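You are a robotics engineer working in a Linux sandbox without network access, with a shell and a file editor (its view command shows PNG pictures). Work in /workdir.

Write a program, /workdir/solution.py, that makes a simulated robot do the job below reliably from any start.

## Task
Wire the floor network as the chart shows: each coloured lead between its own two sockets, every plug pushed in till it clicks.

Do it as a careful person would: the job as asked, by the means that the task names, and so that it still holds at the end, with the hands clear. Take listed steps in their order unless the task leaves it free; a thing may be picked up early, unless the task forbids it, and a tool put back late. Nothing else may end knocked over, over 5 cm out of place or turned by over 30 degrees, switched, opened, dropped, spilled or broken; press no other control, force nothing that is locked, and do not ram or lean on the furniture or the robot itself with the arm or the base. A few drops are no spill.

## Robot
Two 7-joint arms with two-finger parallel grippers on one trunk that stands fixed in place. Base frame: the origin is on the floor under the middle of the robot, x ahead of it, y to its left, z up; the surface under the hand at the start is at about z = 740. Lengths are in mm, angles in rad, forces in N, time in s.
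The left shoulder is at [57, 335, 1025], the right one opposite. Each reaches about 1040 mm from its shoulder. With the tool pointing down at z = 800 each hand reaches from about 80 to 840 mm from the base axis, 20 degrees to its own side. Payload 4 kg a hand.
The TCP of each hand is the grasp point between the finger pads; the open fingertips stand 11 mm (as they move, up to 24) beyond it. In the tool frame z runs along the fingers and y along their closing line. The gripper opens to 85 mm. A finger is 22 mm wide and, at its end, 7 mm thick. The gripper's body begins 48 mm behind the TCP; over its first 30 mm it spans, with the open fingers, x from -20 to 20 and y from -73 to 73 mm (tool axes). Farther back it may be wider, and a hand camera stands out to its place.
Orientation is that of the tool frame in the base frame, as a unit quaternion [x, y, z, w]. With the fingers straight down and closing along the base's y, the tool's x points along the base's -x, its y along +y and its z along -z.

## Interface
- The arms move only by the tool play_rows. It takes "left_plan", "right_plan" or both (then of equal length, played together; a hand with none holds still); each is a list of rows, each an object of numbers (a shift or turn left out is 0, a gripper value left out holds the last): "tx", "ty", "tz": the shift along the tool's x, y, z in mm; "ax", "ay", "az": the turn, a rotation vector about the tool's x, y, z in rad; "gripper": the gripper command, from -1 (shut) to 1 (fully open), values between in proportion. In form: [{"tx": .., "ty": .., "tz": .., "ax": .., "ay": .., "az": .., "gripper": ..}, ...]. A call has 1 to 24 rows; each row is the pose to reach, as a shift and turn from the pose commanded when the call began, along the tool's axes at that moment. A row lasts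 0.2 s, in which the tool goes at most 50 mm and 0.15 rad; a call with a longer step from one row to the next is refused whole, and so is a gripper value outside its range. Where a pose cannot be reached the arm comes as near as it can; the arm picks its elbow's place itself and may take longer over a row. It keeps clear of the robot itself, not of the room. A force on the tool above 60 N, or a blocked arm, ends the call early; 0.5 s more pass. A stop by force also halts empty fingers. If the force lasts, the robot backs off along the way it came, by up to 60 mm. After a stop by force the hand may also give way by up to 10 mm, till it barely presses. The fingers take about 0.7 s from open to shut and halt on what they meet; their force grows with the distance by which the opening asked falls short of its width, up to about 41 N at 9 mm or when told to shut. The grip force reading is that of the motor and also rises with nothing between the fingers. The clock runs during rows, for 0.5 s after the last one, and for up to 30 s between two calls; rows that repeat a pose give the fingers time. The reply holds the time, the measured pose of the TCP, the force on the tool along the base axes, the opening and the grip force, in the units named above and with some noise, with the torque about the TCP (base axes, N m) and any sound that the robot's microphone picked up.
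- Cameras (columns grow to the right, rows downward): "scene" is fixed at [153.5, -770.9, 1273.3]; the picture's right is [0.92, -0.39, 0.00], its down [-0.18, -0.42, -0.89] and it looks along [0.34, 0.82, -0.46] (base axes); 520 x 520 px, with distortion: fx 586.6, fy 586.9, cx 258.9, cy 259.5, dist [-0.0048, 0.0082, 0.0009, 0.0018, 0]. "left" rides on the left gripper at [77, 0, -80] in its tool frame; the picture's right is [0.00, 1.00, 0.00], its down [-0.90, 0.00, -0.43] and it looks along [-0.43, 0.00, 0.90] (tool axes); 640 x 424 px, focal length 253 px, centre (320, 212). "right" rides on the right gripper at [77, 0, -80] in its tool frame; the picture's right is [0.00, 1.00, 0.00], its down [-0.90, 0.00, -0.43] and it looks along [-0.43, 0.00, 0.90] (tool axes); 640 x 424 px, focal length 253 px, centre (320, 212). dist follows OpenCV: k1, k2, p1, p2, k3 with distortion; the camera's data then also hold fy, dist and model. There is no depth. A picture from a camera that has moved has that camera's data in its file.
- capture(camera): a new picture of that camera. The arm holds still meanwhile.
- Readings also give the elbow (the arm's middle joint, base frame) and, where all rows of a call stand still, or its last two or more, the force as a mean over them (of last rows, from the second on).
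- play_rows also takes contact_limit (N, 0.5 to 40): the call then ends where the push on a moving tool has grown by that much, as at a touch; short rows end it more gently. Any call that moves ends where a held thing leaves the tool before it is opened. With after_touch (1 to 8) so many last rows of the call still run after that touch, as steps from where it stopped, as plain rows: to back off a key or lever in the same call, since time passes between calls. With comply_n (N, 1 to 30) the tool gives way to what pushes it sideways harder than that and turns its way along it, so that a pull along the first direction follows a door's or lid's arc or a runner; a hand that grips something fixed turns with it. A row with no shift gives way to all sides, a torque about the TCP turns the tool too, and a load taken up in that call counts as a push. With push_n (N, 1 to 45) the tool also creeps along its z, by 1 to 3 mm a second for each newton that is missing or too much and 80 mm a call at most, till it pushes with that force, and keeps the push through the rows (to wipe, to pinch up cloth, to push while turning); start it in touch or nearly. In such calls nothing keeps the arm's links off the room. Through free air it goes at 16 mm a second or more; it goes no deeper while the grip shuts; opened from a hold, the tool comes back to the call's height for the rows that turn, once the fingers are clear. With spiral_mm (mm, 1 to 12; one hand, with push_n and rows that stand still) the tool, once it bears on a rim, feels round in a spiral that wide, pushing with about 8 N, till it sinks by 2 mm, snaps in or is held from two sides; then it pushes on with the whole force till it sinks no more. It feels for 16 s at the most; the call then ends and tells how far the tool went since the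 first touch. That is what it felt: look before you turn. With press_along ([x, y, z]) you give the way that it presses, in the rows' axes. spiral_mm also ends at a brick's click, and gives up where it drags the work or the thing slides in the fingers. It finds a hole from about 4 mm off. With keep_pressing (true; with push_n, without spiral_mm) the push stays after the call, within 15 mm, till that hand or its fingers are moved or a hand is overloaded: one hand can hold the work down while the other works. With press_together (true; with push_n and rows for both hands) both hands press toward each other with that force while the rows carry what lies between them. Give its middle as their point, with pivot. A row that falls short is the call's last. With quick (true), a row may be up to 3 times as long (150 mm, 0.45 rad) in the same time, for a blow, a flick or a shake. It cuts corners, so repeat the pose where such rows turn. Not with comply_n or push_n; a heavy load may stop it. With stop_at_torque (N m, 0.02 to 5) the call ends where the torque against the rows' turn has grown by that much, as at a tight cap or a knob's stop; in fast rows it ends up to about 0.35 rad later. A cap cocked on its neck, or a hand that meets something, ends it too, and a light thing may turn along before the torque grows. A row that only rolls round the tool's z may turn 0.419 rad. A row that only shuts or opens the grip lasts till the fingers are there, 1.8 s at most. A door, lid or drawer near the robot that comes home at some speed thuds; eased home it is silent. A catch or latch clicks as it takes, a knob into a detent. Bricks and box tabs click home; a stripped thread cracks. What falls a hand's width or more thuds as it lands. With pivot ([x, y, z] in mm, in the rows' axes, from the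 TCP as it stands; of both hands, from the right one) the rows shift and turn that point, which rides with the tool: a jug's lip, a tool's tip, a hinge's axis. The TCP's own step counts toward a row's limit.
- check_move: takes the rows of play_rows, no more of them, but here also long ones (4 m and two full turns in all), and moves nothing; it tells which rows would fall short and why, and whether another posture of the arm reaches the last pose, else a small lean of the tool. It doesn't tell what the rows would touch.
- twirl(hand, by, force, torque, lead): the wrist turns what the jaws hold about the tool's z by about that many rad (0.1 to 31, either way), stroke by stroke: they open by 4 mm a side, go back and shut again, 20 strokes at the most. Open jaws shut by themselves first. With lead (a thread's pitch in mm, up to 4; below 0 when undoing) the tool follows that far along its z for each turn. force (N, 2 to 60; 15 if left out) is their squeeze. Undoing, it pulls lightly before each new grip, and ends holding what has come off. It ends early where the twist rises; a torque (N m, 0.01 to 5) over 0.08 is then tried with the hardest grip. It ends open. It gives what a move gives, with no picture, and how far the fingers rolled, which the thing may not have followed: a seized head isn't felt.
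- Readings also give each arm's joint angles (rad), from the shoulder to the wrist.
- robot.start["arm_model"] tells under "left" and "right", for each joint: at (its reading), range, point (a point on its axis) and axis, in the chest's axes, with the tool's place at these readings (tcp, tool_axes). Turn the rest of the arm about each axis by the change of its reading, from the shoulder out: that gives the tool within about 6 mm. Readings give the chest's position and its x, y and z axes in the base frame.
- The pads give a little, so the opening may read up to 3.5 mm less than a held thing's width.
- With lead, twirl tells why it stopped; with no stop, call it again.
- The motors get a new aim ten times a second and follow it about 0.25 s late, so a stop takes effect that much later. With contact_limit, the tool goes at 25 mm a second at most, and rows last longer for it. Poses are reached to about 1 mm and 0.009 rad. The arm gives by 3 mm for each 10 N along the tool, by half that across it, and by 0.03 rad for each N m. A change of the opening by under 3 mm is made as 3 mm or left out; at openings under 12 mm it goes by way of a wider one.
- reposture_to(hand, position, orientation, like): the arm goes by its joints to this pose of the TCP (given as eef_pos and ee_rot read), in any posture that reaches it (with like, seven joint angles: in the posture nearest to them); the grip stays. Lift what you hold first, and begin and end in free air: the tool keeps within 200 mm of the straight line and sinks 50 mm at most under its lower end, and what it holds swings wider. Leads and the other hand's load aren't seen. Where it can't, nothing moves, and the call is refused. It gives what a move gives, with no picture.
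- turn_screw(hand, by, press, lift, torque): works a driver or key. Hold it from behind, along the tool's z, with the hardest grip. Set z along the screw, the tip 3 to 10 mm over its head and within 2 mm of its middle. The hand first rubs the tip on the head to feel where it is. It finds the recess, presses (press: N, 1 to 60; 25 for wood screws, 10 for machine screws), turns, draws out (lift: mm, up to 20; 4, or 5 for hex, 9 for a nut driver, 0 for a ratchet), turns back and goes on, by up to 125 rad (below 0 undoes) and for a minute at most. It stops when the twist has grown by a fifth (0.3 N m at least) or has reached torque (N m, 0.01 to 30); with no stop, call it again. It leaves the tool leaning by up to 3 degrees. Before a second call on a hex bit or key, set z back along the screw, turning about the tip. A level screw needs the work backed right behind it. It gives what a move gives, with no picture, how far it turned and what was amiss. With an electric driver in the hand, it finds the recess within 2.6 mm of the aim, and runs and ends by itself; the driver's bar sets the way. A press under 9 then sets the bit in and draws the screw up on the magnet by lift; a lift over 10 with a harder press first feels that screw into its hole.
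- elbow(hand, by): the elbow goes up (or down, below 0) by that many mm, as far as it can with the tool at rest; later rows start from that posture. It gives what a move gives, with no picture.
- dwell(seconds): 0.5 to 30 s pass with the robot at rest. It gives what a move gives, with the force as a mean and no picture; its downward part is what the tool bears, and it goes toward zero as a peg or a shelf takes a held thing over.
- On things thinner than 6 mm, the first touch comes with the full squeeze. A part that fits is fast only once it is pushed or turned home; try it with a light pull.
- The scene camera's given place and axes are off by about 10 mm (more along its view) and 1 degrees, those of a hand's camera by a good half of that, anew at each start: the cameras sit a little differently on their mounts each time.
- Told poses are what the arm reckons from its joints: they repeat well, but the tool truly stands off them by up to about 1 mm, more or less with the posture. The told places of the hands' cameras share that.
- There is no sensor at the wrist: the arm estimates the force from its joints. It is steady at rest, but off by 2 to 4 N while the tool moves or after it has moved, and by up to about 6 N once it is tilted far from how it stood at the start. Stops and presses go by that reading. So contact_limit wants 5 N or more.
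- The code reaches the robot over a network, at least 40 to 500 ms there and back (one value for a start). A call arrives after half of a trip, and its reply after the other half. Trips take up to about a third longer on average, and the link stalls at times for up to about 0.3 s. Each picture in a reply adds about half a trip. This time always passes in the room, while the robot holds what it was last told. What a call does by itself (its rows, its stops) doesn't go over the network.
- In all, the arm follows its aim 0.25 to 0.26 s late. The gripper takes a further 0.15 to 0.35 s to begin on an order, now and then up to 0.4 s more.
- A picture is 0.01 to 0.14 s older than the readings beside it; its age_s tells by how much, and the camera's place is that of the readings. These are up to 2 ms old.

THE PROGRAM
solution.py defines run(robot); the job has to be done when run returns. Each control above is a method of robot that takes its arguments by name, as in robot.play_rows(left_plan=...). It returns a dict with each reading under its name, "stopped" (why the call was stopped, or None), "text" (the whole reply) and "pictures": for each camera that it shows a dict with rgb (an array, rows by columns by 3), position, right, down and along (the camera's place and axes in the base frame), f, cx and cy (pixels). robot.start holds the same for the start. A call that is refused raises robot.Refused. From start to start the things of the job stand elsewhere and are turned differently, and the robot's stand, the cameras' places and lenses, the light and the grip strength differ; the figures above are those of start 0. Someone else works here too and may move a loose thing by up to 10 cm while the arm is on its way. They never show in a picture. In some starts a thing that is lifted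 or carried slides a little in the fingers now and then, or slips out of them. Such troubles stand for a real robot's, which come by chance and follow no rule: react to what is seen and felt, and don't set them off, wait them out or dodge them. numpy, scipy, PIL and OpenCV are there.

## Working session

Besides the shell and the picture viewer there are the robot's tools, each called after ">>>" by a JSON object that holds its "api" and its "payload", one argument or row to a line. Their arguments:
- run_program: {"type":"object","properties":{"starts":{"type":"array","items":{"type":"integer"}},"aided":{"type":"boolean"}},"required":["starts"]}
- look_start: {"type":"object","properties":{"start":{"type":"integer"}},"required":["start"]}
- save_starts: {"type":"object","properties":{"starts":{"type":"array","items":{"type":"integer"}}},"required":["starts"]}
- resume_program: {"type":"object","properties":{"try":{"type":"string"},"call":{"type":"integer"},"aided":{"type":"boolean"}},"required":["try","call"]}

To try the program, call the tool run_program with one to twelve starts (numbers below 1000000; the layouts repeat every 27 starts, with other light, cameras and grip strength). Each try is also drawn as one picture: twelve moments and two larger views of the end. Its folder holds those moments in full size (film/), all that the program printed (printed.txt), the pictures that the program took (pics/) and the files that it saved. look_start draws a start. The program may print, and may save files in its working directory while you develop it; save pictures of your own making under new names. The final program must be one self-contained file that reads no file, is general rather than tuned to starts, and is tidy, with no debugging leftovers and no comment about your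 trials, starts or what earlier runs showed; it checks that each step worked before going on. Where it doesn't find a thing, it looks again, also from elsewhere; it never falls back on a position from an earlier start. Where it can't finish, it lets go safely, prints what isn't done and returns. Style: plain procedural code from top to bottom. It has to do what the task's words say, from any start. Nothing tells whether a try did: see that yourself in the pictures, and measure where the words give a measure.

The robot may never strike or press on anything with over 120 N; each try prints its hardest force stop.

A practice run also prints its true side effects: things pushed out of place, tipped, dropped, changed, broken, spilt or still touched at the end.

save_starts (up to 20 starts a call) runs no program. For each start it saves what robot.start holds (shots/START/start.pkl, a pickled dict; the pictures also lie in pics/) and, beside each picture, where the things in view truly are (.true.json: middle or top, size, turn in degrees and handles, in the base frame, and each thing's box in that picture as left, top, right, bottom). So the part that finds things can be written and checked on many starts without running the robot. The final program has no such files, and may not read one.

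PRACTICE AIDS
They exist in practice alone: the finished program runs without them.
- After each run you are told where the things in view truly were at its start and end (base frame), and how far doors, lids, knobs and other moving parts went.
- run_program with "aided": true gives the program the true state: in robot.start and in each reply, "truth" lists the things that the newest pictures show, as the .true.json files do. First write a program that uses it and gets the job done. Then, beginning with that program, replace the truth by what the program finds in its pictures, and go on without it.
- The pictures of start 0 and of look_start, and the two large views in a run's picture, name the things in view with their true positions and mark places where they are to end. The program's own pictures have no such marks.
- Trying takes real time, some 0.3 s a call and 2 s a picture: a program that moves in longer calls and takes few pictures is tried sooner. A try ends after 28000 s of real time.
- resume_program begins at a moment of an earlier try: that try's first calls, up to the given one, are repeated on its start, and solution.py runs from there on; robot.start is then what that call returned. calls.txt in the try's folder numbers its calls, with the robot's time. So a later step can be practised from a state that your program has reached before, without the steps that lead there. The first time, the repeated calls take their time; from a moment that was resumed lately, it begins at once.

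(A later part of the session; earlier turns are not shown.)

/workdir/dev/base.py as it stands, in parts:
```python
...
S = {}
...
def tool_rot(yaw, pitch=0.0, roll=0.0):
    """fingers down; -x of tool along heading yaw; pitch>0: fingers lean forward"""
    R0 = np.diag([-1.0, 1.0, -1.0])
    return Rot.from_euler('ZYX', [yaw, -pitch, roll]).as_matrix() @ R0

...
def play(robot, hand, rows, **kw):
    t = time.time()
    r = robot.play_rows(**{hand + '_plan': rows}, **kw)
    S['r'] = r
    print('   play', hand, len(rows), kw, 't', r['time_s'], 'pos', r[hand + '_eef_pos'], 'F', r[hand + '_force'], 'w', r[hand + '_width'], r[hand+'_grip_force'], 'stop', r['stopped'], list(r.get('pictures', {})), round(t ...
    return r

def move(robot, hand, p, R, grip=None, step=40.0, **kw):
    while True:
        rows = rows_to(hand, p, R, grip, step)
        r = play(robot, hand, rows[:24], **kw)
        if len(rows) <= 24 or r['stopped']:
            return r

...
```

```bash
cd /workdir; ls -R runs/003_start0 | head -70; cat runs/003_start0/calls.txt | cut -c1-200; cat > dev/show.py <<'EOF'
import sys,pickle,cv2,numpy as np
def load(f):
    r=pickle.load(open(f,'rb')); 
    if 'pictures' in r:
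        (c,p),=r['pictures'].items(); return c,p
    return r.get('cam','left'),r
if __name__=='__main__':
    out=sys.argv[1]; sc=float(sys.argv[2]); ims=[]
    for f in sys.argv[3:]:
        c,p=load(f); im=p['rgb'][...,::-1].copy()
        if c!='scene': im=im[::-1,::-1].copy()
        else: im=cv2.copyMakeBorder(cv2.resize(im,(424,424)),0,0,0,216,cv2.BORDER_CONSTANT)
        im=cv2.resize(im,None,fx=sc,fy=sc,interpolation=cv2.INTER_CUBIC)
        cv2.putText(im,f.split('/')[-1],(5,25),0,0.7,(0,255,255),2); ims.append(im)
    while len(ims)%2: ims.append(ims[0]*0)
    cv2.imwrite(out,np.vstack([np.hstack(ims[i:i+2]) for i in range(0,len(ims),2)]))
EOF
D=runs/003_start0; python3 dev/show.py view/a.png 1.4 $D/a1.pkl $D/a2.pkl $D/a3.pkl $D/a4.pkl;  python3 dev/show.py view/b.png 1.4 $D/a5.pkl $D/a6.pkl $D/a7.pkl $D/a8.pkl $D/a9.pkl $D/a3s.pkl
```

```text
runs/003_start0:
a1.pkl
a2.pkl
a3.pkl
a3s.pkl
a4.pkl
a5.pkl
a6.pkl
a7.pkl
a8.pkl
a9.pkl
a9s.pkl
calls.txt
film
film.png
pics
printed.txt
solution.py

runs/003_start0/film:
00_0s.png
01_5s.png
02_5s.png
03_11s.png
04_11s.png
05_19s.png
06_19s.png
07_26s.png
08_26s.png
09_28s.png
10_28s.png
11_28s.png

runs/003_start0/pics:
000_left.json
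000_left.png
000_right.json
000_right.png
000_scene.json
000_scene.png
002_left.json
002_left.png
004_left.json
004_left.png
006_left.json
006_left.png
007_scene.json
007_scene.png
009_left.json
009_left.png
013_left.json
013_left.png
015_left.json
015_left.png
018_left.json
018_left.png
020_left.json
020_left.png
024_left.json
024_left.png
025_scene.json
025_scene.png
1 1.8 s play_rows
2 1.9 s capture
3 3.2 s play_rows
4 3.3 s capture
5 4.4 s play_rows
6 4.5 s capture
7 4.7 s capture
8 7.5 s play_rows
9 7.8 s capture
10 11.1 s play_rows
11 14.3 s play_rows
12 14.4 s capture
13 15.3 s play_rows
14 15.5 s capture
15 18.8 s play_rows
16 18.9 s capture
17 22.2 s play_rows
18 22.3 s capture
19 26.4 s play_rows
20 27.2 s play_rows
21 27.3 s capture
22 27.5 s capture
```

View /workdir/view/a.png

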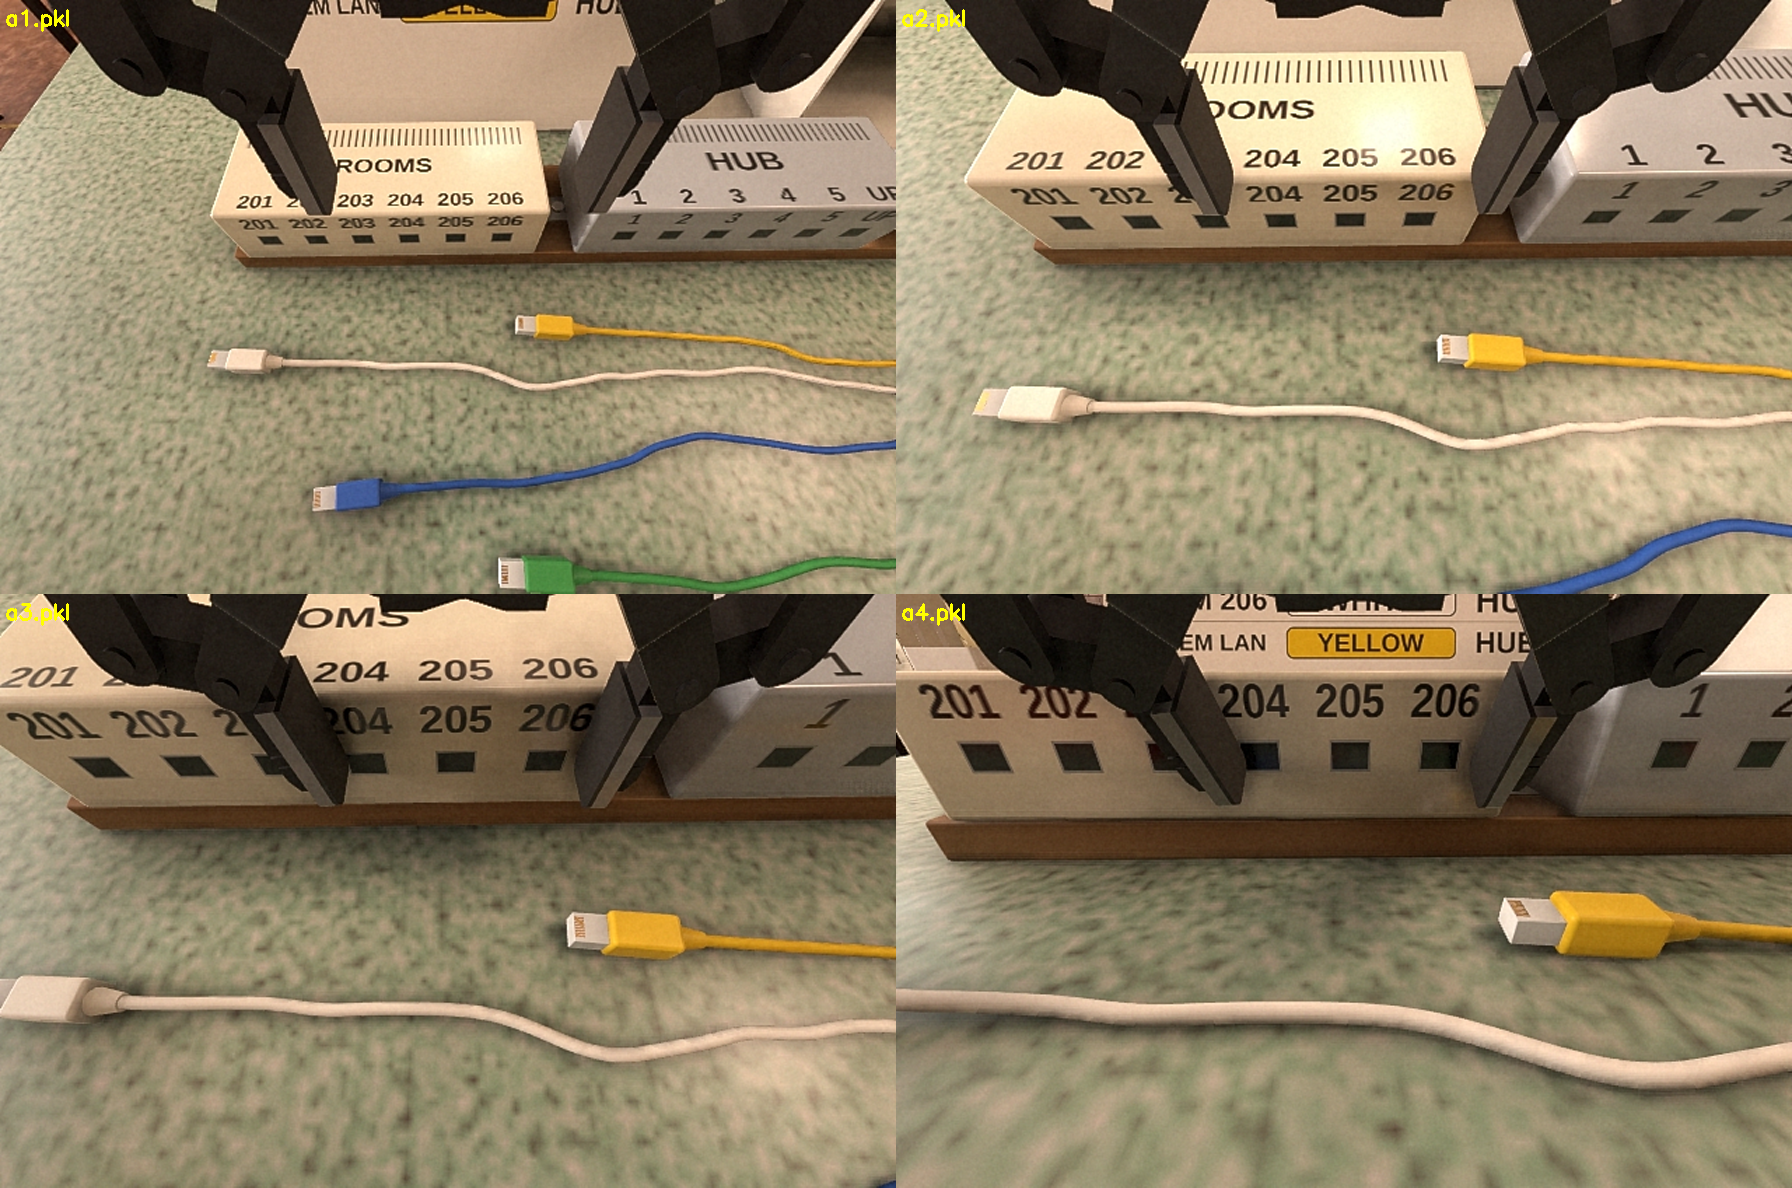

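View /workdir/view/b.png

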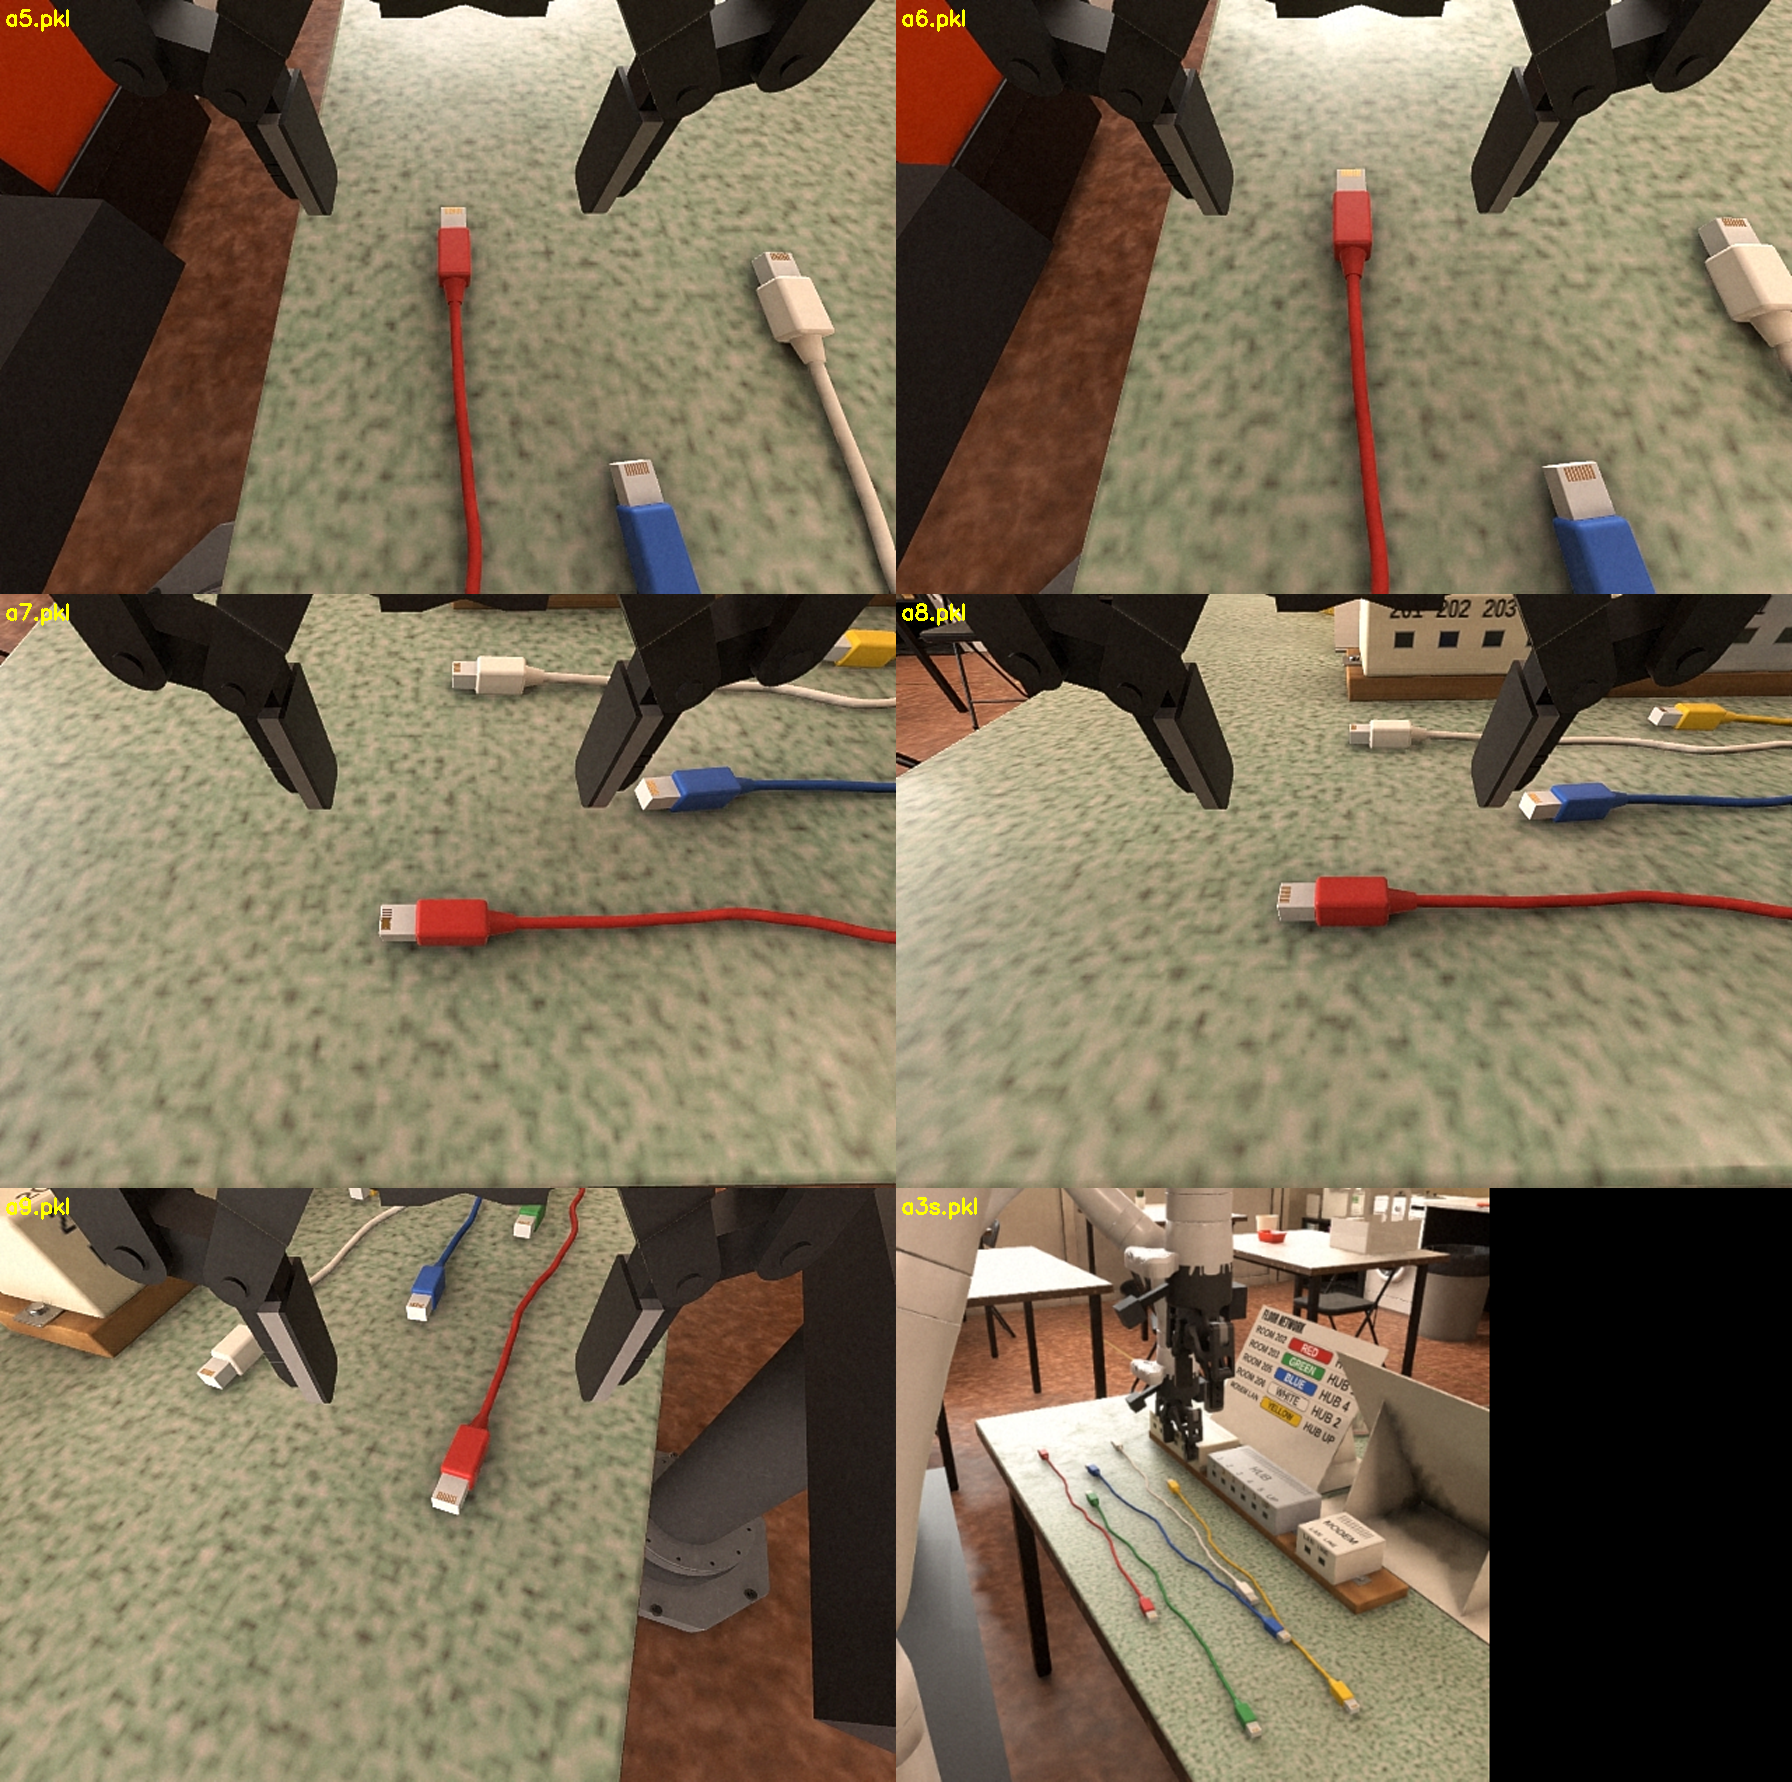

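```bash
cd /workdir; cat > dev/e2.py <<'EOF'
def run(robot):
    S['r'] = robot.start
    views = {'left': [([450, 330, 900], 0.07, 0), ([470, 200, 880], 0.07, 0.3), ([480, 380, 860], -0.6, 0.1), ([480, 180, 860], 0.8, 0.1), ([420, 300, 850], 1.5, 0),
                      ([520, 330, 810], 0.07, 0.45), ([520, 250, 810], 0.07, 0.45), ([520, 120, 810], 0.07, 0.45), ([560, 300, 900], 0.07, -0.1), ([430, 400, 1000], 0.07, 0)],
             'right': [([480, 0, 900], 0.07, 0), ([480, -100, 880], 0.07, 0.3), ([490, 80, 860], -0.8, 0.1), ([490, -150, 860], 0.6, 0.1), ([440, -50, 850], -1.4, 0),
                      ([530, 100, 810], 0.07, 0.45), ([540, 0, 810], 0.07, 0.45), ([550, -100, 810], 0.07, 0.45), ([580, -50, 900], 0.07, -0.1), ([450, -100, 1000], 0.07, 0)]}
    move(robot, 'right', [430, -200, 1000], tool_rot(0))
    for h in views:
        for i, (p, yaw, pitch) in enumerate(views[h]):
            move(robot, h, p, tool_rot(yaw, pitch), grip=1.0 if i < 8 else -1.0)
            r = play(robot, h, [{}])
            q = robot.capture(camera=h)
            q['reading'] = {k: v for k, v in r.items() if k.startswith(h)}
            pickle.dump(q, open(f'{h}{i}.pkl', 'wb'))
EOF
cat dev/base.py dev/e2.py > solution.py
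```

```text
(no output)
```

>>> {"api": "run_program", "payload": {
  "starts": [0],
  "aided": true
}}

```text
start 0: the program ran to its end; ended at 64 s after 61 calls; force stops 0; side effects: none; picture: runs/004_start0/film.png
truly, at the start (base frame, mm): red lead middle [363.0, 169.0, 743.0]; red plug middle [346.0, 436.0, 747.0], turned 4.0 degrees; red plug middle [371.0, -98.0, 747.0], turned 179.0 degrees; green lead middle [402.0, -46.0, 743.0]; green plug middle [385.0, 222.0, 747.0], turned 2.0 degrees; green plug middle [405.0, -313.0, 747.0], turned 179.0 degrees; yellow lead middle [523.0, -58.0, 743.0]; yellow plug middle [529.0, 209.0, 747.0], turned -1.0 degrees; yellow plug middle [517.0, -326.0, 747.0], turned 179.0 degrees; blue lead middle [460.0, 66.0, 743.0]; blue plug middle [416.0, 330.0, 747.0], turned 9.0 degrees; blue plug middle [504.0, -198.0, 747.0], turned -171.0 degrees; white lead middle [498.0, 151.0, 743.0]; white plug middle [491.0, 419.0, 747.0], turned 1.0 degrees; white plug middle [505.0, -116.0, 747.0], turned -179.0 degrees; wiring chart middle [813.0, 288.0, 862.0], turned -86.0 degrees
truly, at the end (base frame, mm): red lead middle [363.0, 169.0, 743.0]; red plug middle [346.0, 436.0, 747.0], turned 4.0 degrees; red plug middle [371.0, -98.0, 747.0], turned 179.0 degrees; green lead middle [402.0, -46.0, 743.0]; green plug middle [385.0, 222.0, 747.0], turned 2.0 degrees; green plug middle [405.0, -313.0, 747.0], turned 179.0 degrees; yellow lead middle [523.0, -58.0, 743.0]; yellow plug middle [529.0, 209.0, 747.0], turned -1.0 degrees; yellow plug middle [517.0, -326.0, 747.0], turned 179.0 degrees; blue lead middle [460.0, 66.0, 743.0]; blue plug middle [416.0, 330.0, 747.0], turned 9.0 degrees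; blue plug middle [504.0, -198.0, 747.0], turned -171.0 degrees; white lead middle [498.0, 151.0, 743.0]; white plug middle [491.0, 419.0, 747.0], turned 1.0 degrees; white plug middle [505.0, -116.0, 747.0], turned -179.0 degrees; separator leaflet middle [816.0, -135.0, 873.0], turned 94.0 degrees
2, 0.0, 1.6] w 85.1 0.1 stop None [] 0.7 []
   play left 6 {} t 27.3 pos [559.9, 300.4, 901.4] F [1.2, -0.5, -0.1] w 0.0 28.8 stop None [] 1.9 []
   play left 1 {} t 28.1 pos [560.0, 300.1, 901.6] F [1.0, -0.8, 0.3] w 0.0 29.1 stop None [] 0.8 []
   play left 5 {} t 30.1 pos [430.1, 400.2, 999.8] F [-0.3, 0.1, 0.1] w 0.0 29.3 stop None [] 1.9 []
   play left 1 {} t 30.9 pos [430.5, 400.1, 999.5] F [-0.5, 0.2, 0.0] w 0.0 28.8 stop None [] 0.8 []
   play right 6 {} t 33.7 pos [480.0, -0.4, 900.0] F [1.9, 0.0, -0.7] w 85.1 0.0 stop None [] 2.9 []
   play right 1 {} t 35.3 pos [480.4, -0.5, 900.5] F [1.9, -0.1, -1.1] w 85.1 0.2 stop None [] 1.6 []
   play right 3 {} t 36.7 pos [479.4, -99.9, 879.9] F [3.1, 0.9, -0.6] w 85.1 0.0 stop None [] 1.3 []
   play right 1 {} t 37.5 pos [479.9, -99.9, 879.4] F [2.3, 0.7, -0.8] w 85.1 0.0 stop None [] 1.2 []
   play right 7 {} t 40.0 pos [488.7, 80.3, 859.3] F [1.7, 0.1, -0.2] w 85.1 0.0 stop None [] 2.3 []
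   play right 1 {} t 40.8 pos [489.0, 80.0, 859.7] F [1.7, 0.3, -0.1] w 85.1 0.1 stop None [] 0.8 []
   play right 11 {} t 43.9 pos [490.4, -149.7, 860.0] F [0.6, 0.7, -0.6] w 85.1 0.0 stop None [] 3.0 []
   play right 1 {} t 44.7 pos [490.8, -149.6, 859.9] F [0.7, 0.7, -0.4] w 85.1 0.0 stop None [] 1.3 []
   play right 16 {} t 49.1 pos [439.6, -50.6, 850.7] F [1.3, -0.2, -0.4] w 85.1 0.1 stop None [] 4.3 []
   play right 1 {} t 49.9 pos [439.4, -50.3, 850.3] F [0.9, 0.0, -0.4] w 85.1 0.1 stop None [] 1.3 []
   play right 12 {} t 53.4 pos [530.0, 100.2, 809.8] F [-0.3, 0.2, -0.2] w 85.1 0.1 stop None [] 3.6 []
   play right 1 {} t 54.2 pos [530.0, 99.9, 810.1] F [-0.4, 0.1, -0.3] w 85.1 0.1 stop None [] 0.8 []
   play right 3 {} t 55.6 pos [539.4, 0.6, 810.0] F [0.8, -0.3, -1.1] w 85.1 0.0 stop None [] 1.3 []
   play right 1 {} t 56.4 pos [540.4, 0.2, 810.4] F [1.3, -0.4, -0.8] w 85.1 0.1 stop None [] 0.8 []
   play right 3 {} t 57.8 pos [550.2, -100.9, 809.1] F [1.6, 1.9, -0.6] w 85.1 0.0 stop None [] 1.4 []
   play right 1 {} t 58.7 pos [550.4, -100.2, 808.9] F [1.7, 2.1, -0.7] w 85.1 0.1 stop None [] 0.8 []
   play right 5 {} t 60.8 pos [579.7, -50.2, 900.9] F [1.2, -0.6, -1.2] w 0.0 33.1 stop None [] 2.0 []
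   play right 1 {} t 61.6 pos [579.8, -50.1, 900.8] F [1.1, -0.6, -0.4] w 0.0 32.8 stop None [] 1.2 []
   play right 5 {} t 63.4 pos [449.4, -100.5, 1000.1] F [1.1, -0.6, -0.8] w 0.0 33.0 stop None [] 2.1 []
   play right 1 {} t 64.2 pos [450.4, -99.5, 1000.9] F [1.5, -0.2, -0.8] w 0.0 33.3 stop None [] 0.9 []
```

```bash
cd /workdir; D=runs/004_start0; python3 dev/show.py view/a.png 1.0 $D/left{0,1,5,6,8,9}.pkl $D/right{6,7}.pkl; python3 -c "
import pickle,numpy as np
from scipy.spatial.transform import Rotation as Rot
np.set_printoptions(precision=4,suppress=True)
for h in ['left','right']:
  for i in range(10):
    q=pickle.load(open(f'$D/{h}{i}.pkl','rb')); p=q['pictures'][h]; r=q['reading']
    R=Rot.from_quat(r[h+'_ee_rot']).as_matrix(); C=np.c_[p['right'],p['down'],p['along']]
    print(h,i,R.T@(p['position']-np.array(r[h+'_eef_pos'])),(R.T@C)[:,2],(R.T@C)[:,0],p['age_s'], r[h+'_joint angles'])
print(q['truth'])
"
```

```text
left 0 [ 76.7937   0.9241 -80.4466] [-0.4292  0.0011  0.9032] [ 0.0003  1.     -0.0009] 0.02 [-0.581, 0.51, -0.815, 1.894, 0.456, 0.935, 2.62]
left 1 [ 76.6734   0.8508 -80.3865] [-0.4286  0.0015  0.9035] [ 0.      1.     -0.0016] 0.025 [-0.03, 0.424, -0.565, 2.08, 0.757, 0.559, 1.981]
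left 2 [ 76.7873   0.6606 -80.5835] [-0.43    0.0015  0.9029] [ 0.0016  1.     -0.0009] 0.032 [-0.955, 0.967, -1.384, 1.915, 1.058, 1.127, 2.923]
left 3 [ 76.3972   0.673  -80.3064] [-0.4297  0.0001  0.9031] [-0.0003  1.     -0.0002] 0.032 [-0.185, 0.745, -0.948, 1.803, 0.838, 1.021, 1.22]
left 4 [ 76.5846   0.5689 -80.1878] [-0.4323  0.0021  0.9018] [ 0.      1.     -0.0022] 0.019 [-0.552, 0.597, -0.892, 2.056, 0.656, 0.792, 0.901]
left 5 [ 76.8613   0.9245 -80.2751] [-0.4299  0.0011  0.9029] [-0.0001  1.     -0.0013] 0.029 [-0.504, 0.693, -0.74, 2.22, 1.805, 0.489, 1.349]
left 6 [ 76.6326   1.2212 -80.4714] [-0.4298 -0.0006  0.9029] [-0.      1.      0.0007] 0.018 [-0.293, 0.733, -0.792, 2.196, 1.754, 0.637, 1.204]
left 7 [ 76.6002   0.435  -80.5411] [-0.4293  0.0014  0.9032] [ 0.0003  1.     -0.0014] 0.027 [0.037, 0.815, -0.831, 2.012, 1.553, 0.822, 1.164]
left 8 [ 76.7778   0.5594 -80.2762] [-0.4293  0.001   0.9031] [-0.0008  1.     -0.0016] 0.045 [-0.518, 1.021, -1.283, 1.391, 0.906, 1.497, 2.334]
left 9 [ 76.4534   0.7575 -80.5   ] [-0.4291  0.0013  0.9033] [-0.001   1.     -0.0018] 0.048 [-1.093, 0.761, -1.618, 1.744, 0.764, 1.478, 2.436]
right 0 [ 76.91     0.064  -80.0878] [-0.4294  0.0011  0.9032] [-0.0004  1.     -0.0014] 0.023 [0.517, 0.677, -0.255, 1.393, 0.178, 1.096, 2.414]
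right 1 [ 76.4657   0.2254 -79.7853] [-0.4293  0.0003  0.9032] [-0.0003  1.0001 -0.0005] 0.03 [0.527, 0.45, -0.091, 1.943, 0.394, 0.517, 2.283]
right 2 [ 76.4637   0.0912 -80.0172] [-0.4284 -0.0003  0.9036] [-0.0006  1.      0.    ] 0.033 [0.838, 0.834, 0.051, 1.196, 0.07, 1.117, 1.506]
right 3 [ 76.4357   0.139  -79.8439] [-0.4296  0.0022  0.903 ] [ 0.0003  1.     -0.0022] 0.042 [0.028, 0.595, -0.518, 1.805, 0.4, 0.742, 2.998]
right 4 [ 76.5962   0.0353 -79.6819] [-0.4294 -0.0019  0.9032] [-0.0002  1.      0.002 ] 0.048 [0.614, 0.606, -0.026, 1.702, 0.017, 0.838, 1.094]
right 5 [ 76.5699   0.2869 -79.6582] [-0.4303  0.0002  0.9027] [0.0004 1.0001 0.    ] 0.026 [0.855, 0.838, -0.066, 1.501, 0.7, 0.6, 1.772]
right 6 [ 76.7024  -0.1156 -79.637 ] [-0.4305  0.0016  0.9026] [ 0.0003  1.     -0.0016] 0.033 [0.733, 0.733, -0.019, 1.751, 0.785, 0.417, 1.778]
right 7 [ 76.6063   0.156  -80.2254] [-0.4292  0.0003  0.9032] [-0.0016  1.     -0.0011] 0.041 [0.595, 0.658, 0.063, 1.948, 0.901, 0.211, 1.803]
right 8 [ 76.5759   0.3404 -80.3039] [-0.4284  0.0002  0.9036] [-0.0006  1.0001 -0.0005] 0.018 [0.26, 0.909, -0.515, 1.009, 0.354, 1.389, 2.52]
right 9 [ 76.6697  -0.1722 -79.9308] [-0.4293  0.0009  0.9032] [-0.0007  1.     -0.0013] 0.038 [0.129, 0.457, -0.611, 1.504, 0.269, 1.271, 2.438]
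[{'name': 'red lead', 'centre': [363.0, 169.0, 743.0], 'corners': [[348.0, 414.0, 747.0], [348.0, 414.0, 747.0], [371.0, -75.0, 747.0], [371.0, -75.0, 747.0]], 'top_z': 747.0}, {'name': 'red plug', 'centre': [346.0, 436.0, 747.0], 'size': [14.0, 14.0, 49.0], 'yaw': 4.0, 'tilt': 90, 'foot_top_z': [740.0, 753.0]}, {'name': 'red plug', 'centre': [371.0, -98.0, 747.0], 'size': [14.0, 14.0, 49.0], 'yaw': 179.0, 'tilt': 90, 'foot_top_z': [740.0, 753.0]}, {'name': 'green lead', 'centre': [402.0, -46.0, 743.0], 'corners': [[386.0, 199.0, 747.0], [406.0, -291.0, 747.0], [406.0, -291.0, 747.0], [386.0, 199.0, 747.0]], 'top_z': 747.0}, {'name': 'green plug', 'centre': [385.0, 222.0, 747.0], 'size': [14.0, 14.0, 49.0], 'yaw': 2.0, 'tilt': 90, 'foot_top_z': [740.0, 753.0]}, {'name': 'green plug', 'centre': [405.0, -313.0, 747.0], 'size': [14.0, 14.0, 49.0], 'yaw': 179.0, 'tilt': 90, 'foot_top_z': [740.0, 753.0]}, {'name': 'yellow lead', 'centre': [523.0, -58.0, 743.0], 'corners': [[528.0, 187.0, 747.0], [518.0, -303.0, 747.0], [518.0, -303.0, 747.0], [528.0, 187.0, 747.0]], 'top_z': 747.0}, {'name': 'yellow plug', 'centre': [529.0, 209.0, 747.0], 'size': [14.0, 14.0, 49.0], 'yaw': -1.0, 'tilt': 90, 'foot_top_z': [740.0, 753.0]}, {'name': 'yellow plug', 'centre': [517.0, -326.0, 747.0], 'size': [14.0, 14.0, 49.0], 'yaw': 179.0, 'tilt': 90, 'foot_top_z': [740.0, 753.0]}, {'name': 'blue lead', 'centre': [460.0, 66.0, 743.0], 'corners': [[420.0, 307.0, 747.0], [420.0, 307.0, 747.0], [501.0, -176.0, 747.0], [501.0, -176.0, 747.0]], 'top_z': 747.0}, {'name': 'blue plug', 'centre': [416.0, 330.0, 747.0], 'size': [14.0, 14.0, 49.0], 'yaw': 9.0, 'tilt': 90, 'foot_top_z': [740.0, 753.0]}, {'name': 'blue plug', 'centre': [504.0, -198.0, 747.0], 'size': [14.0, 14.0, 49.0], 'yaw': -171.0, 'tilt':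 90, 'foot_top_z': [740.0, 753.0]}, {'name': 'white lead', 'centre': [498.0, 151.0, 743.0], 'corners': [[492.0, 396.0, 747.0], [505.0, -94.0, 747.0], [505.0, -94.0, 747.0], [492.0, 396.0, 747.0]], 'top_z': 747.0}, {'name': 'white plug', 'centre': [491.0, 419.0, 747.0], 'size': [14.0, 14.0, 49.0], 'yaw': 1.0, 'tilt': 90, 'foot_top_z': [740.0, 753.0]}, {'name': 'white plug', 'centre': [505.0, -116.0, 747.0], 'size': [14.0, 14.0, 49.0], 'yaw': -179.0, 'tilt': 90, 'foot_top_z': [740.0, 753.0]}, {'name': 'separator leaflet', 'centre': [816.0, -135.0, 873.0], 'size': [420.0, 193.0, 265.0], 'yaw': 94.0, 'tilt': 0, 'foot_top_z': [740.0, 1005.0]}]
```

View /workdir/view/a.png

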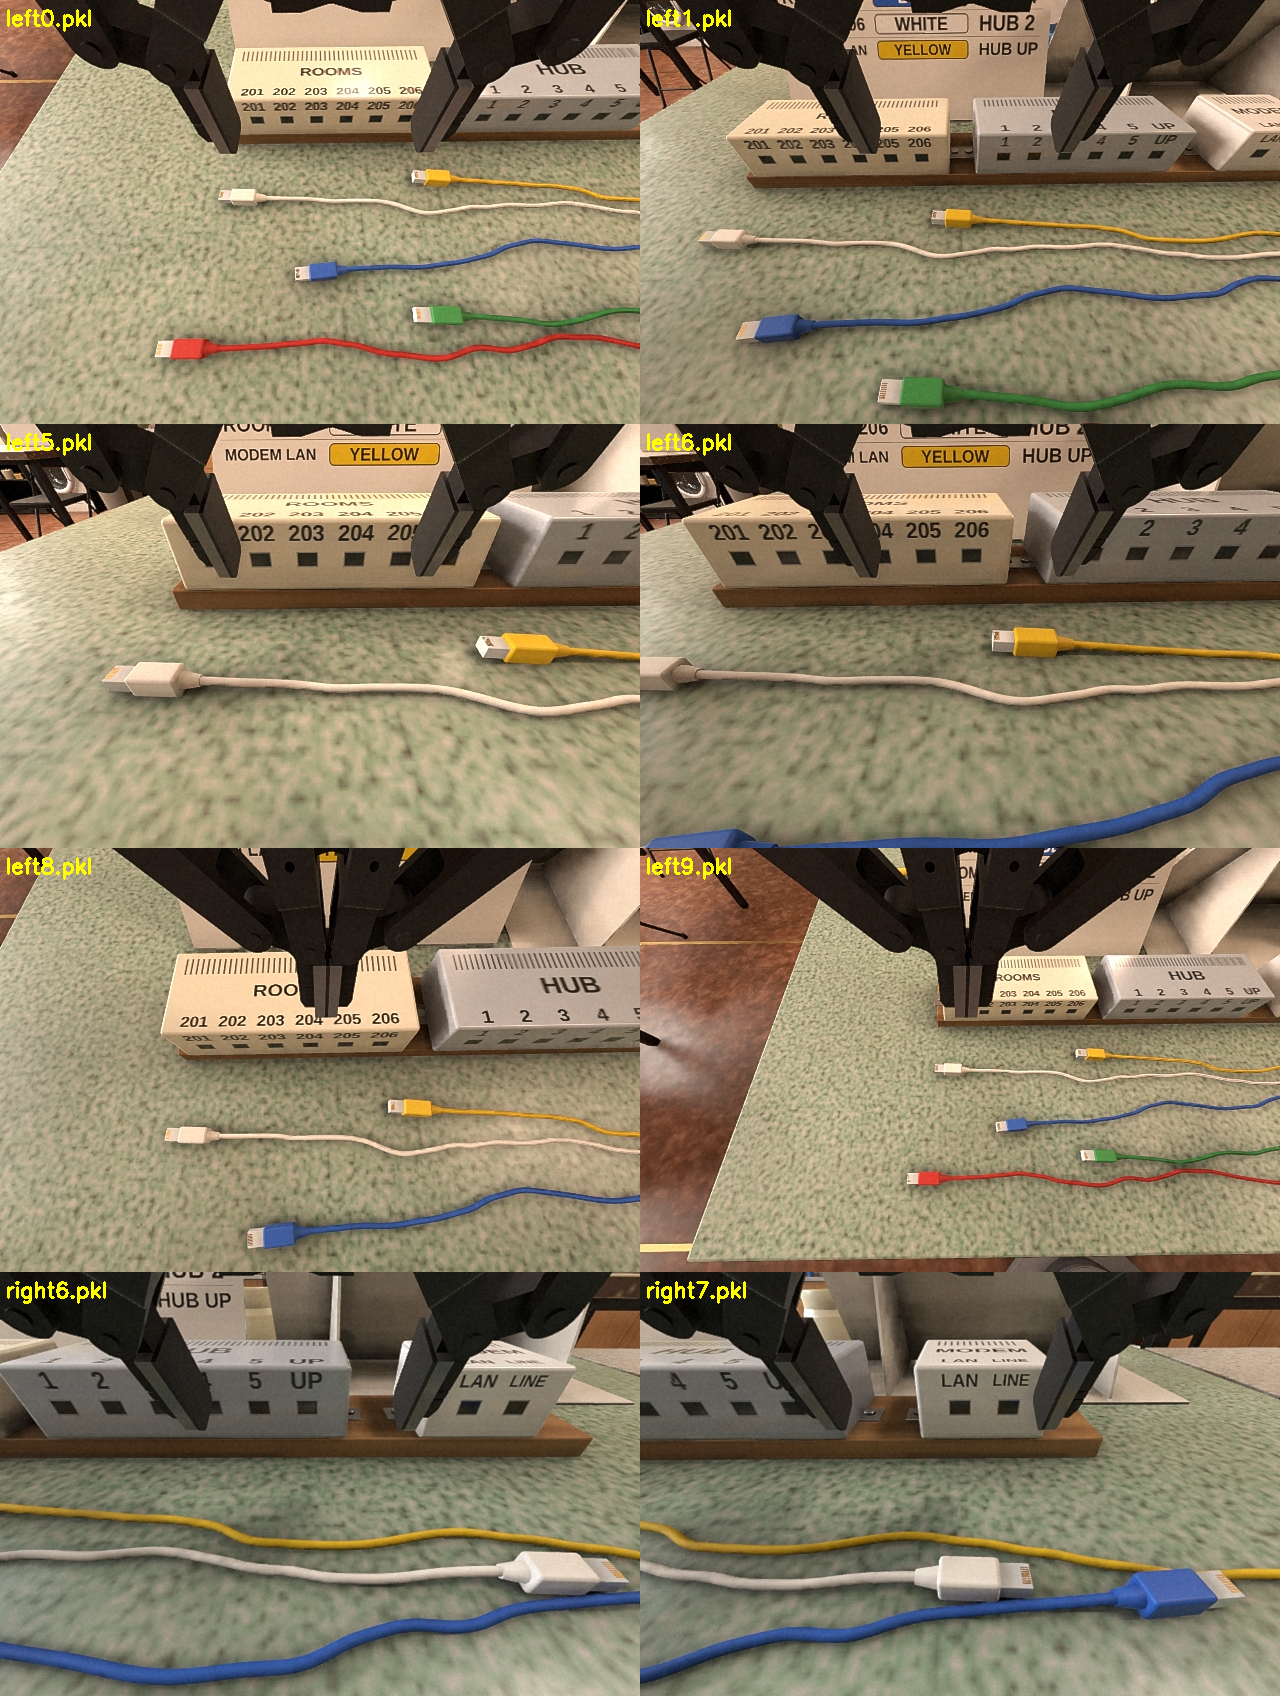

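```bash
cd /workdir; cat > dev/calib0.py <<'EOF'
import pickle,sys,numpy as np,cv2
from scipy.spatial.transform import Rotation as Rot
from scipy.optimize import least_squares
np.set_printoptions(precision=4,suppress=True,linewidth=160)
def view(pic):
    C=np.c_[pic['right'],pic['down'],pic['along']]
    u,s,vt=np.linalg.svd(C)
    return dict(rgb=pic['rgb'],p=np.array(pic['position'],float),C=u@vt,f=pic['f'],c=np.array([pic['cx'],pic['cy']],float))
def cam(v,m):
    return v['p']+v['C']@m[:3], v['C']@Rot.from_rotvec(m[3:6]).as_matrix(), v['f']*(1+m[6]), v['c']+m[7:9]
def project(v,m,P):
    p,C,f,c=cam(v,m); q=(P-p)@C
    return q[...,:2]/np.maximum(q[...,2:],1e-3)*f+c, q[...,2]
def rays(v,m,uv):
    p,C,f,c=cam(v,m); d=np.concatenate([(uv-c)/f,np.ones(uv.shape[:-1]+(1,))],-1)@C.T
    return p,d
def onplane(v,m,uv,z):
    p,d=rays(v,m,uv); return p+d*((z-p[2])/d[...,2:])
def rect(v,m,z,x0,x1,y0,y1,res=1.0):
    X,Y=np.meshgrid(np.arange(x0,x1,res),np.arange(y0,y1,res),indexing='ij')
    uv,d=project(v,m,np.stack([X,Y,0*X+z],-1)); uv=uv.astype(np.float32)
    im=cv2.remap(v['rgb'],uv[...,0],uv[...,1],cv2.INTER_CUBIC)
    ok=(uv[...,0]>2)&(uv[...,0]<637)&(uv[...,1]>2)&(uv[...,1]<421)&(d>0)
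    return im,ok,uv
def calibrate(V,free=range(6),verbose=True,box=(250,600,-400,600)):
    m=np.zeros(9); z=740.
    free=list(free)
    for it,srch in enumerate((16,4,3)):
        Rs=[]
        for v in V:
            im,ok,uv=rect(v,m,z,*box)
            f=im.astype(np.float32); g=f.mean(-1)
            gr=cv2.GaussianBlur(f,(0,0),1.5)
            tab=ok&(gr[...,1]>0.9*gr[...,0])&(gr[...,1]>gr[...,2])&(gr[...,1]<1.35*gr[...,0])&(gr[...,1]>70)
            hp=cv2.GaussianBlur(g,(0,0),0.8)-cv2.GaussianBlur(g,(0,0),5)
            Rs.append((hp,cv2.erode(tab.astype(np.uint8),np.ones((29,29)),borderValue=0)>0))
        M=[];h=12
        for i in range(len(V)):
            for j in range(i+1,len(V)):
                both=Rs[i][1]&Rs[j][1]
                pts=[(a,b) for a in range(30,both.shape[0]-30,16) for b in range(30,both.shape[1]-30,16) if both[a,b]]
                A=[];B=[]
                for a,b in pts:
                    r=cv2.matchTemplate(Rs[j][0][a-h-srch:a+h+srch+1,b-h-srch:b+h+srch+1],Rs[i][0][a-h:a+h+1,b-h:b+h+1],cv2.TM_CCOEFF_NORMED)
                    k,l=np.unravel_index(r.argmax(),r.shape)
                    if r[k,l]<0.6 or k in(0,2*srch) or l in (0,2*srch): continue
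                    dk=0.5*(r[k-1,l]-r[k+1,l])/(r[k-1,l]-2*r[k,l]+r[k+1,l]); dl=0.5*(r[k,l-1]-r[k,l+1])/(r[k,l-1]-2*r[k,l]+r[k,l+1])
                    A.append([box[0]+a,box[2]+b,z]);B.append([box[0]+a+k+dk-srch,box[2]+b+l+dl-srch,z])
                if len(A)>3: M.append((i,j,project(V[i],m,np.array(A))[0],project(V[j],m,np.array(B))[0]))
        def res(x,parts=False):
            mm=np.zeros(9); mm[free]=x[:-1]
            R=[(onplane(V[i],mm,a,x[-1])-onplane(V[j],mm,b,x[-1]))[:,:2] for i,j,a,b in M]
            if parts: return R
            return np.concatenate(R).ravel()
        s=least_squares(res,np.r_[m[free],z],loss='soft_l1',f_scale=0.5,x_scale='jac')
        m[free]=s.x[:-1]; z=s.x[-1]
        if verbose: print(it,len(s.fun)//2,m,z,'med',np.median(np.abs(s.fun)))
    if verbose>1:
        for (i,j,a,b),r in zip(M,res(s.x,True)): print(i,j,len(a),np.median(r,0),np.std(r,0))
    return m,z
if __name__=='__main__':
    D=sys.argv[1]
    for h in ['left','right']:
        V=[view(pickle.load(open(f'{D}/{h}{i}.pkl','rb'))['pictures'][h]) for i in range(10)]
        m,z=calibrate(V,verbose=2 if h=='left' else 1)
        pickle.dump((m,z),open(f'{D}/{h}_m.pk','wb'))
        calibrate(V,free=range(9))
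EOF
time python3 dev/calib0.py runs/004_start0
```

```text
0 2128 [ 3.4511 -5.0426 -9.4313 -0.003  -0.0012  0.0081  0.      0.      0.    ] 741.3703296917913 med 0.2136965385788301
1 2340 [ 3.4995 -5.0541 -9.4787 -0.0029 -0.0013  0.008   0.      0.      0.    ] 741.3268527699113 med 0.19194180821725126
2 2346 [ 3.494  -5.0577 -9.4743 -0.003  -0.0013  0.008   0.      0.      0.    ] 741.3242839121021 med 0.19089960180775734
0 1 82 [0.083  0.3206] [0.0677 0.1363]
0 2 73 [-0.5558  0.0719] [0.1855 0.0809]
0 3 97 [-0.1888 -0.0838] [0.2593 0.3331]
0 4 143 [-0.0588 -0.0454] [0.217  0.1807]
0 5 50 [-0.1339  0.1925] [0.1338 0.1225]
0 6 32 [-0.2879 -0.0988] [0.0669 0.1482]
0 7 15 [-0.3383  0.5895] [0.0894 0.279 ]
0 8 89 [-0.31    0.0347] [0.1544 0.1927]
0 9 184 [0.0817 0.1605] [0.0691 0.105 ]
1 2 44 [-0.5363 -0.2406] [0.2021 0.2303]
1 3 56 [-0.3729 -0.0759] [0.2605 0.1528]
1 4 52 [-0.1463 -0.1313] [0.258  0.2588]
1 5 49 [-0.2265 -0.1137] [0.095  0.1239]
1 6 30 [-0.339 -0.467] [0.064  0.1316]
1 7 17 [-0.5321  0.1029] [0.122  0.2358]
1 8 50 [-0.5293 -0.0893] [0.1649 0.206 ]
1 9 89 [ 0.0373 -0.2119] [0.0588 0.179 ]
2 3 52 [ 0.2908 -0.1519] [0.3227 0.374 ]
2 4 58 [ 0.5232 -0.0972] [0.1274 0.1765]
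2 5 25 [0.2972 0.1192] [0.2173 0.1383]
2 6 21 [ 0.1285 -0.1683] [0.0583 0.14  ]
2 7 5 [-0.1328  0.5582] [0.0654 0.0736]
2 8 49 [ 0.3426 -0.0004] [0.2261 0.1689]
2 9 80 [0.6736 0.0585] [0.1888 0.1014]
3 4 106 [0.1193 0.1933] [0.1343 0.1622]
3 5 18 [ 0.2114 -0.0968] [0.2968 0.2057]
3 6 19 [ 0.2724 -0.3295] [0.1699 0.1071]
3 7 18 [0.1373 0.1954] [0.1091 0.0781]
3 8 45 [0.0415 0.1722] [0.1166 0.1494]
3 9 126 [0.2313 0.1751] [0.3367 0.4021]
4 5 32 [0.0572 0.1886] [0.264 0.349]
4 6 12 [-0.1703 -0.2666] [0.0827 0.1182]
4 7 4 [-0.2729  0.3664] [0.0652 0.0736]
4 8 76 [-0.0522  0.1362] [0.1516 0.0568]
4 9 158 [0.1134 0.1982] [0.2442 0.2541]
5 6 22 [-0.1599 -0.2869] [0.1072 0.2113]
5 7 5 [-0.3882  0.4973] [0.0882 0.1079]
5 8 34 [-0.2843  0.0978] [0.1812 0.3372]
5 9 48 [ 0.2515 -0.0772] [0.1013 0.1137]
6 7 9 [-0.1709  0.5128] [0.05  0.177]
6 8 23 [-0.1448  0.3987] [0.0894 0.078 ]
6 9 32 [0.4189 0.1496] [0.07   0.1749]
7 8 7 [-0.0803 -0.154 ] [0.0343 0.0733]
7 9 16 [ 0.6183 -0.4371] [0.1069 0.3021]
8 9 94 [0.409 0.149] [0.1968 0.2444]
0 2128 [ 3.2951 -5.8639 -9.0474 -0.0001 -0.0023  0.0082 -0.0001 -0.4389 -1.3647] 740.7556398991203 med 0.16259493022184301
1 2358 [ 3.3012 -5.82   -9.1959 -0.0002 -0.0023  0.0082  0.0002 -0.4607 -1.2929] 740.7689594179086 med 0.1528175174487103
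2 2419 [ 3.3078 -5.8115 -9.2127 -0.0002 -0.0024  0.0081  0.0002 -0.4772 -1.2868] 740.7721654812658 med 0.15353357033961856
0 3399 [-6.9478 -1.1116 -1.7966 -0.0005 -0.0063  0.0037  0.      0.      0.    ] 740.6765294132018 med 0.14259618341338864
1 3729 [-6.9461 -1.1255 -1.7749 -0.0005 -0.0063  0.0037  0.      0.      0.    ] 740.6586822905339 med 0.13223453416739517
2 3713 [-6.9547 -1.1426 -1.7627 -0.0005 -0.0063  0.0037  0.      0.      0.    ] 740.6373707311852 med 0.13093421983231224
0 3399 [-7.032  -1.5415 -1.8082  0.0004 -0.007   0.0039  0.0019 -0.3612 -0.5507] 740.3368816095933 med 0.10726802849767125
1 3733 [-7.0354 -1.5461 -1.7721  0.0004 -0.007   0.0039  0.0017 -0.3724 -0.5516] 740.3332723302454 med 0.09953470487224081
2 3715 [-7.0438 -1.559  -1.7604  0.0003 -0.007   0.0039  0.0017 -0.3645 -0.5549] 740.3199091627692 med 0.09799379459803959
real	0m9.740s
user	0m11.139s
sys	0m0.680s
```

```bash
cd /workdir; sed -i "s/c=np.array(\[pic\['cx'\],pic\['cy'\]\],float))/c=np.array([pic['cx'],pic['cy']],float)-0.5)/" dev/calib0.py; python3 dev/calib0.py runs/004_start0 | grep -v '^[0-9] [0-9] ' | grep '^2'; cat > dev/meas.py <<'EOF'
from calib0 import *
D='runs/004_start0'
Vs=[]
for h in ['left','right']:
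    m,z=pickle.load(open(f'{D}/{h}_m.pk','rb'))
    for i in range(10): Vs.append((view(pickle.load(open(f'{D}/{h}{i}.pkl','rb'))['pictures'][h]),m))
def face(v,m,o,yaw,u0,u1,z0,z1,res,dx=0):
    U,Z=np.meshgrid(np.arange(u0,u1,res),np.arange(z1,z0,-res))
    e=np.array([np.sin(yaw),-np.cos(yaw)]); n=np.array([np.cos(yaw),np.sin(yaw)])
    P=np.stack([o[0]+U*e[0]+dx*n[0],o[1]+U*e[1]+dx*n[1],Z],-1)
    uv,d=project(v,m,P); uv=uv.astype(np.float32)
    return cv2.remap(v['rgb'],uv[...,0],uv[...,1],cv2.INTER_CUBIC)
if __name__=='__main__':
    from scipy.optimize import minimize
    def cost(x):
        ims=[]
        for k in [0,1,5,6,7,10,11,15,16,17]:
            g=face(*Vs[k],(x[0],130),x[1]/300,-270,290,765,815,0.7).mean(-1).astype(np.float32)
            ok=cv2.erode((g>5).astype(np.uint8),np.ones((9,9)))
            g=np.log(g+10); hp=(g-cv2.GaussianBlur(g,(0,0),5))*ok
            ims.append(np.clip(hp,-.4,.4))
        s=np.sum(ims,0); return -(np.sum(s**2)-np.sum(np.square(ims)))
    best=min(((cost([x,y]),x,y) for x in range(575,620,3) for y in range(10,32,3)))
    print(best); s=minimize(cost,best[1:],method='Nelder-Mead',options=dict(xatol=0.02,fatol=1e9)); print(s.x,s.x[1]/300)
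    x=s.x
    ims=[face(*Vs[k],(x[0],130),x[1]/300,-280,300,735,825,1/3) for k in [1,5,6,7,15,16,17]]
    cv2.imwrite('view/a.png',np.vstack(ims)[...,::-1])
EOF
python3 dev/meas.py
```

```text
2 2370 [ 3.3164 -5.3219 -9.5358 -0.0018 -0.0023  0.0082  0.      0.      0.    ] 741.1497701745965 med 0.16663537584835808
2 2394 [ 3.3065 -5.8197 -9.1957 -0.0002 -0.0024  0.0082  0.0001  0.0247 -0.7972] 740.7762648626355 med 0.15362680972154408
2 3710 [-7.095  -1.3809 -1.5144  0.0006 -0.0073  0.0041  0.      0.      0.    ] 740.4647073598176 med 0.10696507245675946
2 3715 [-7.0438 -1.5592 -1.7602  0.0003 -0.007   0.0039  0.0017  0.1354 -0.055 ] 740.3196703531514 med 0.09807992272428123
(np.float32(-28253.395), 590, 25)
[589.4419  23.4648] 0.07821604013442993
```

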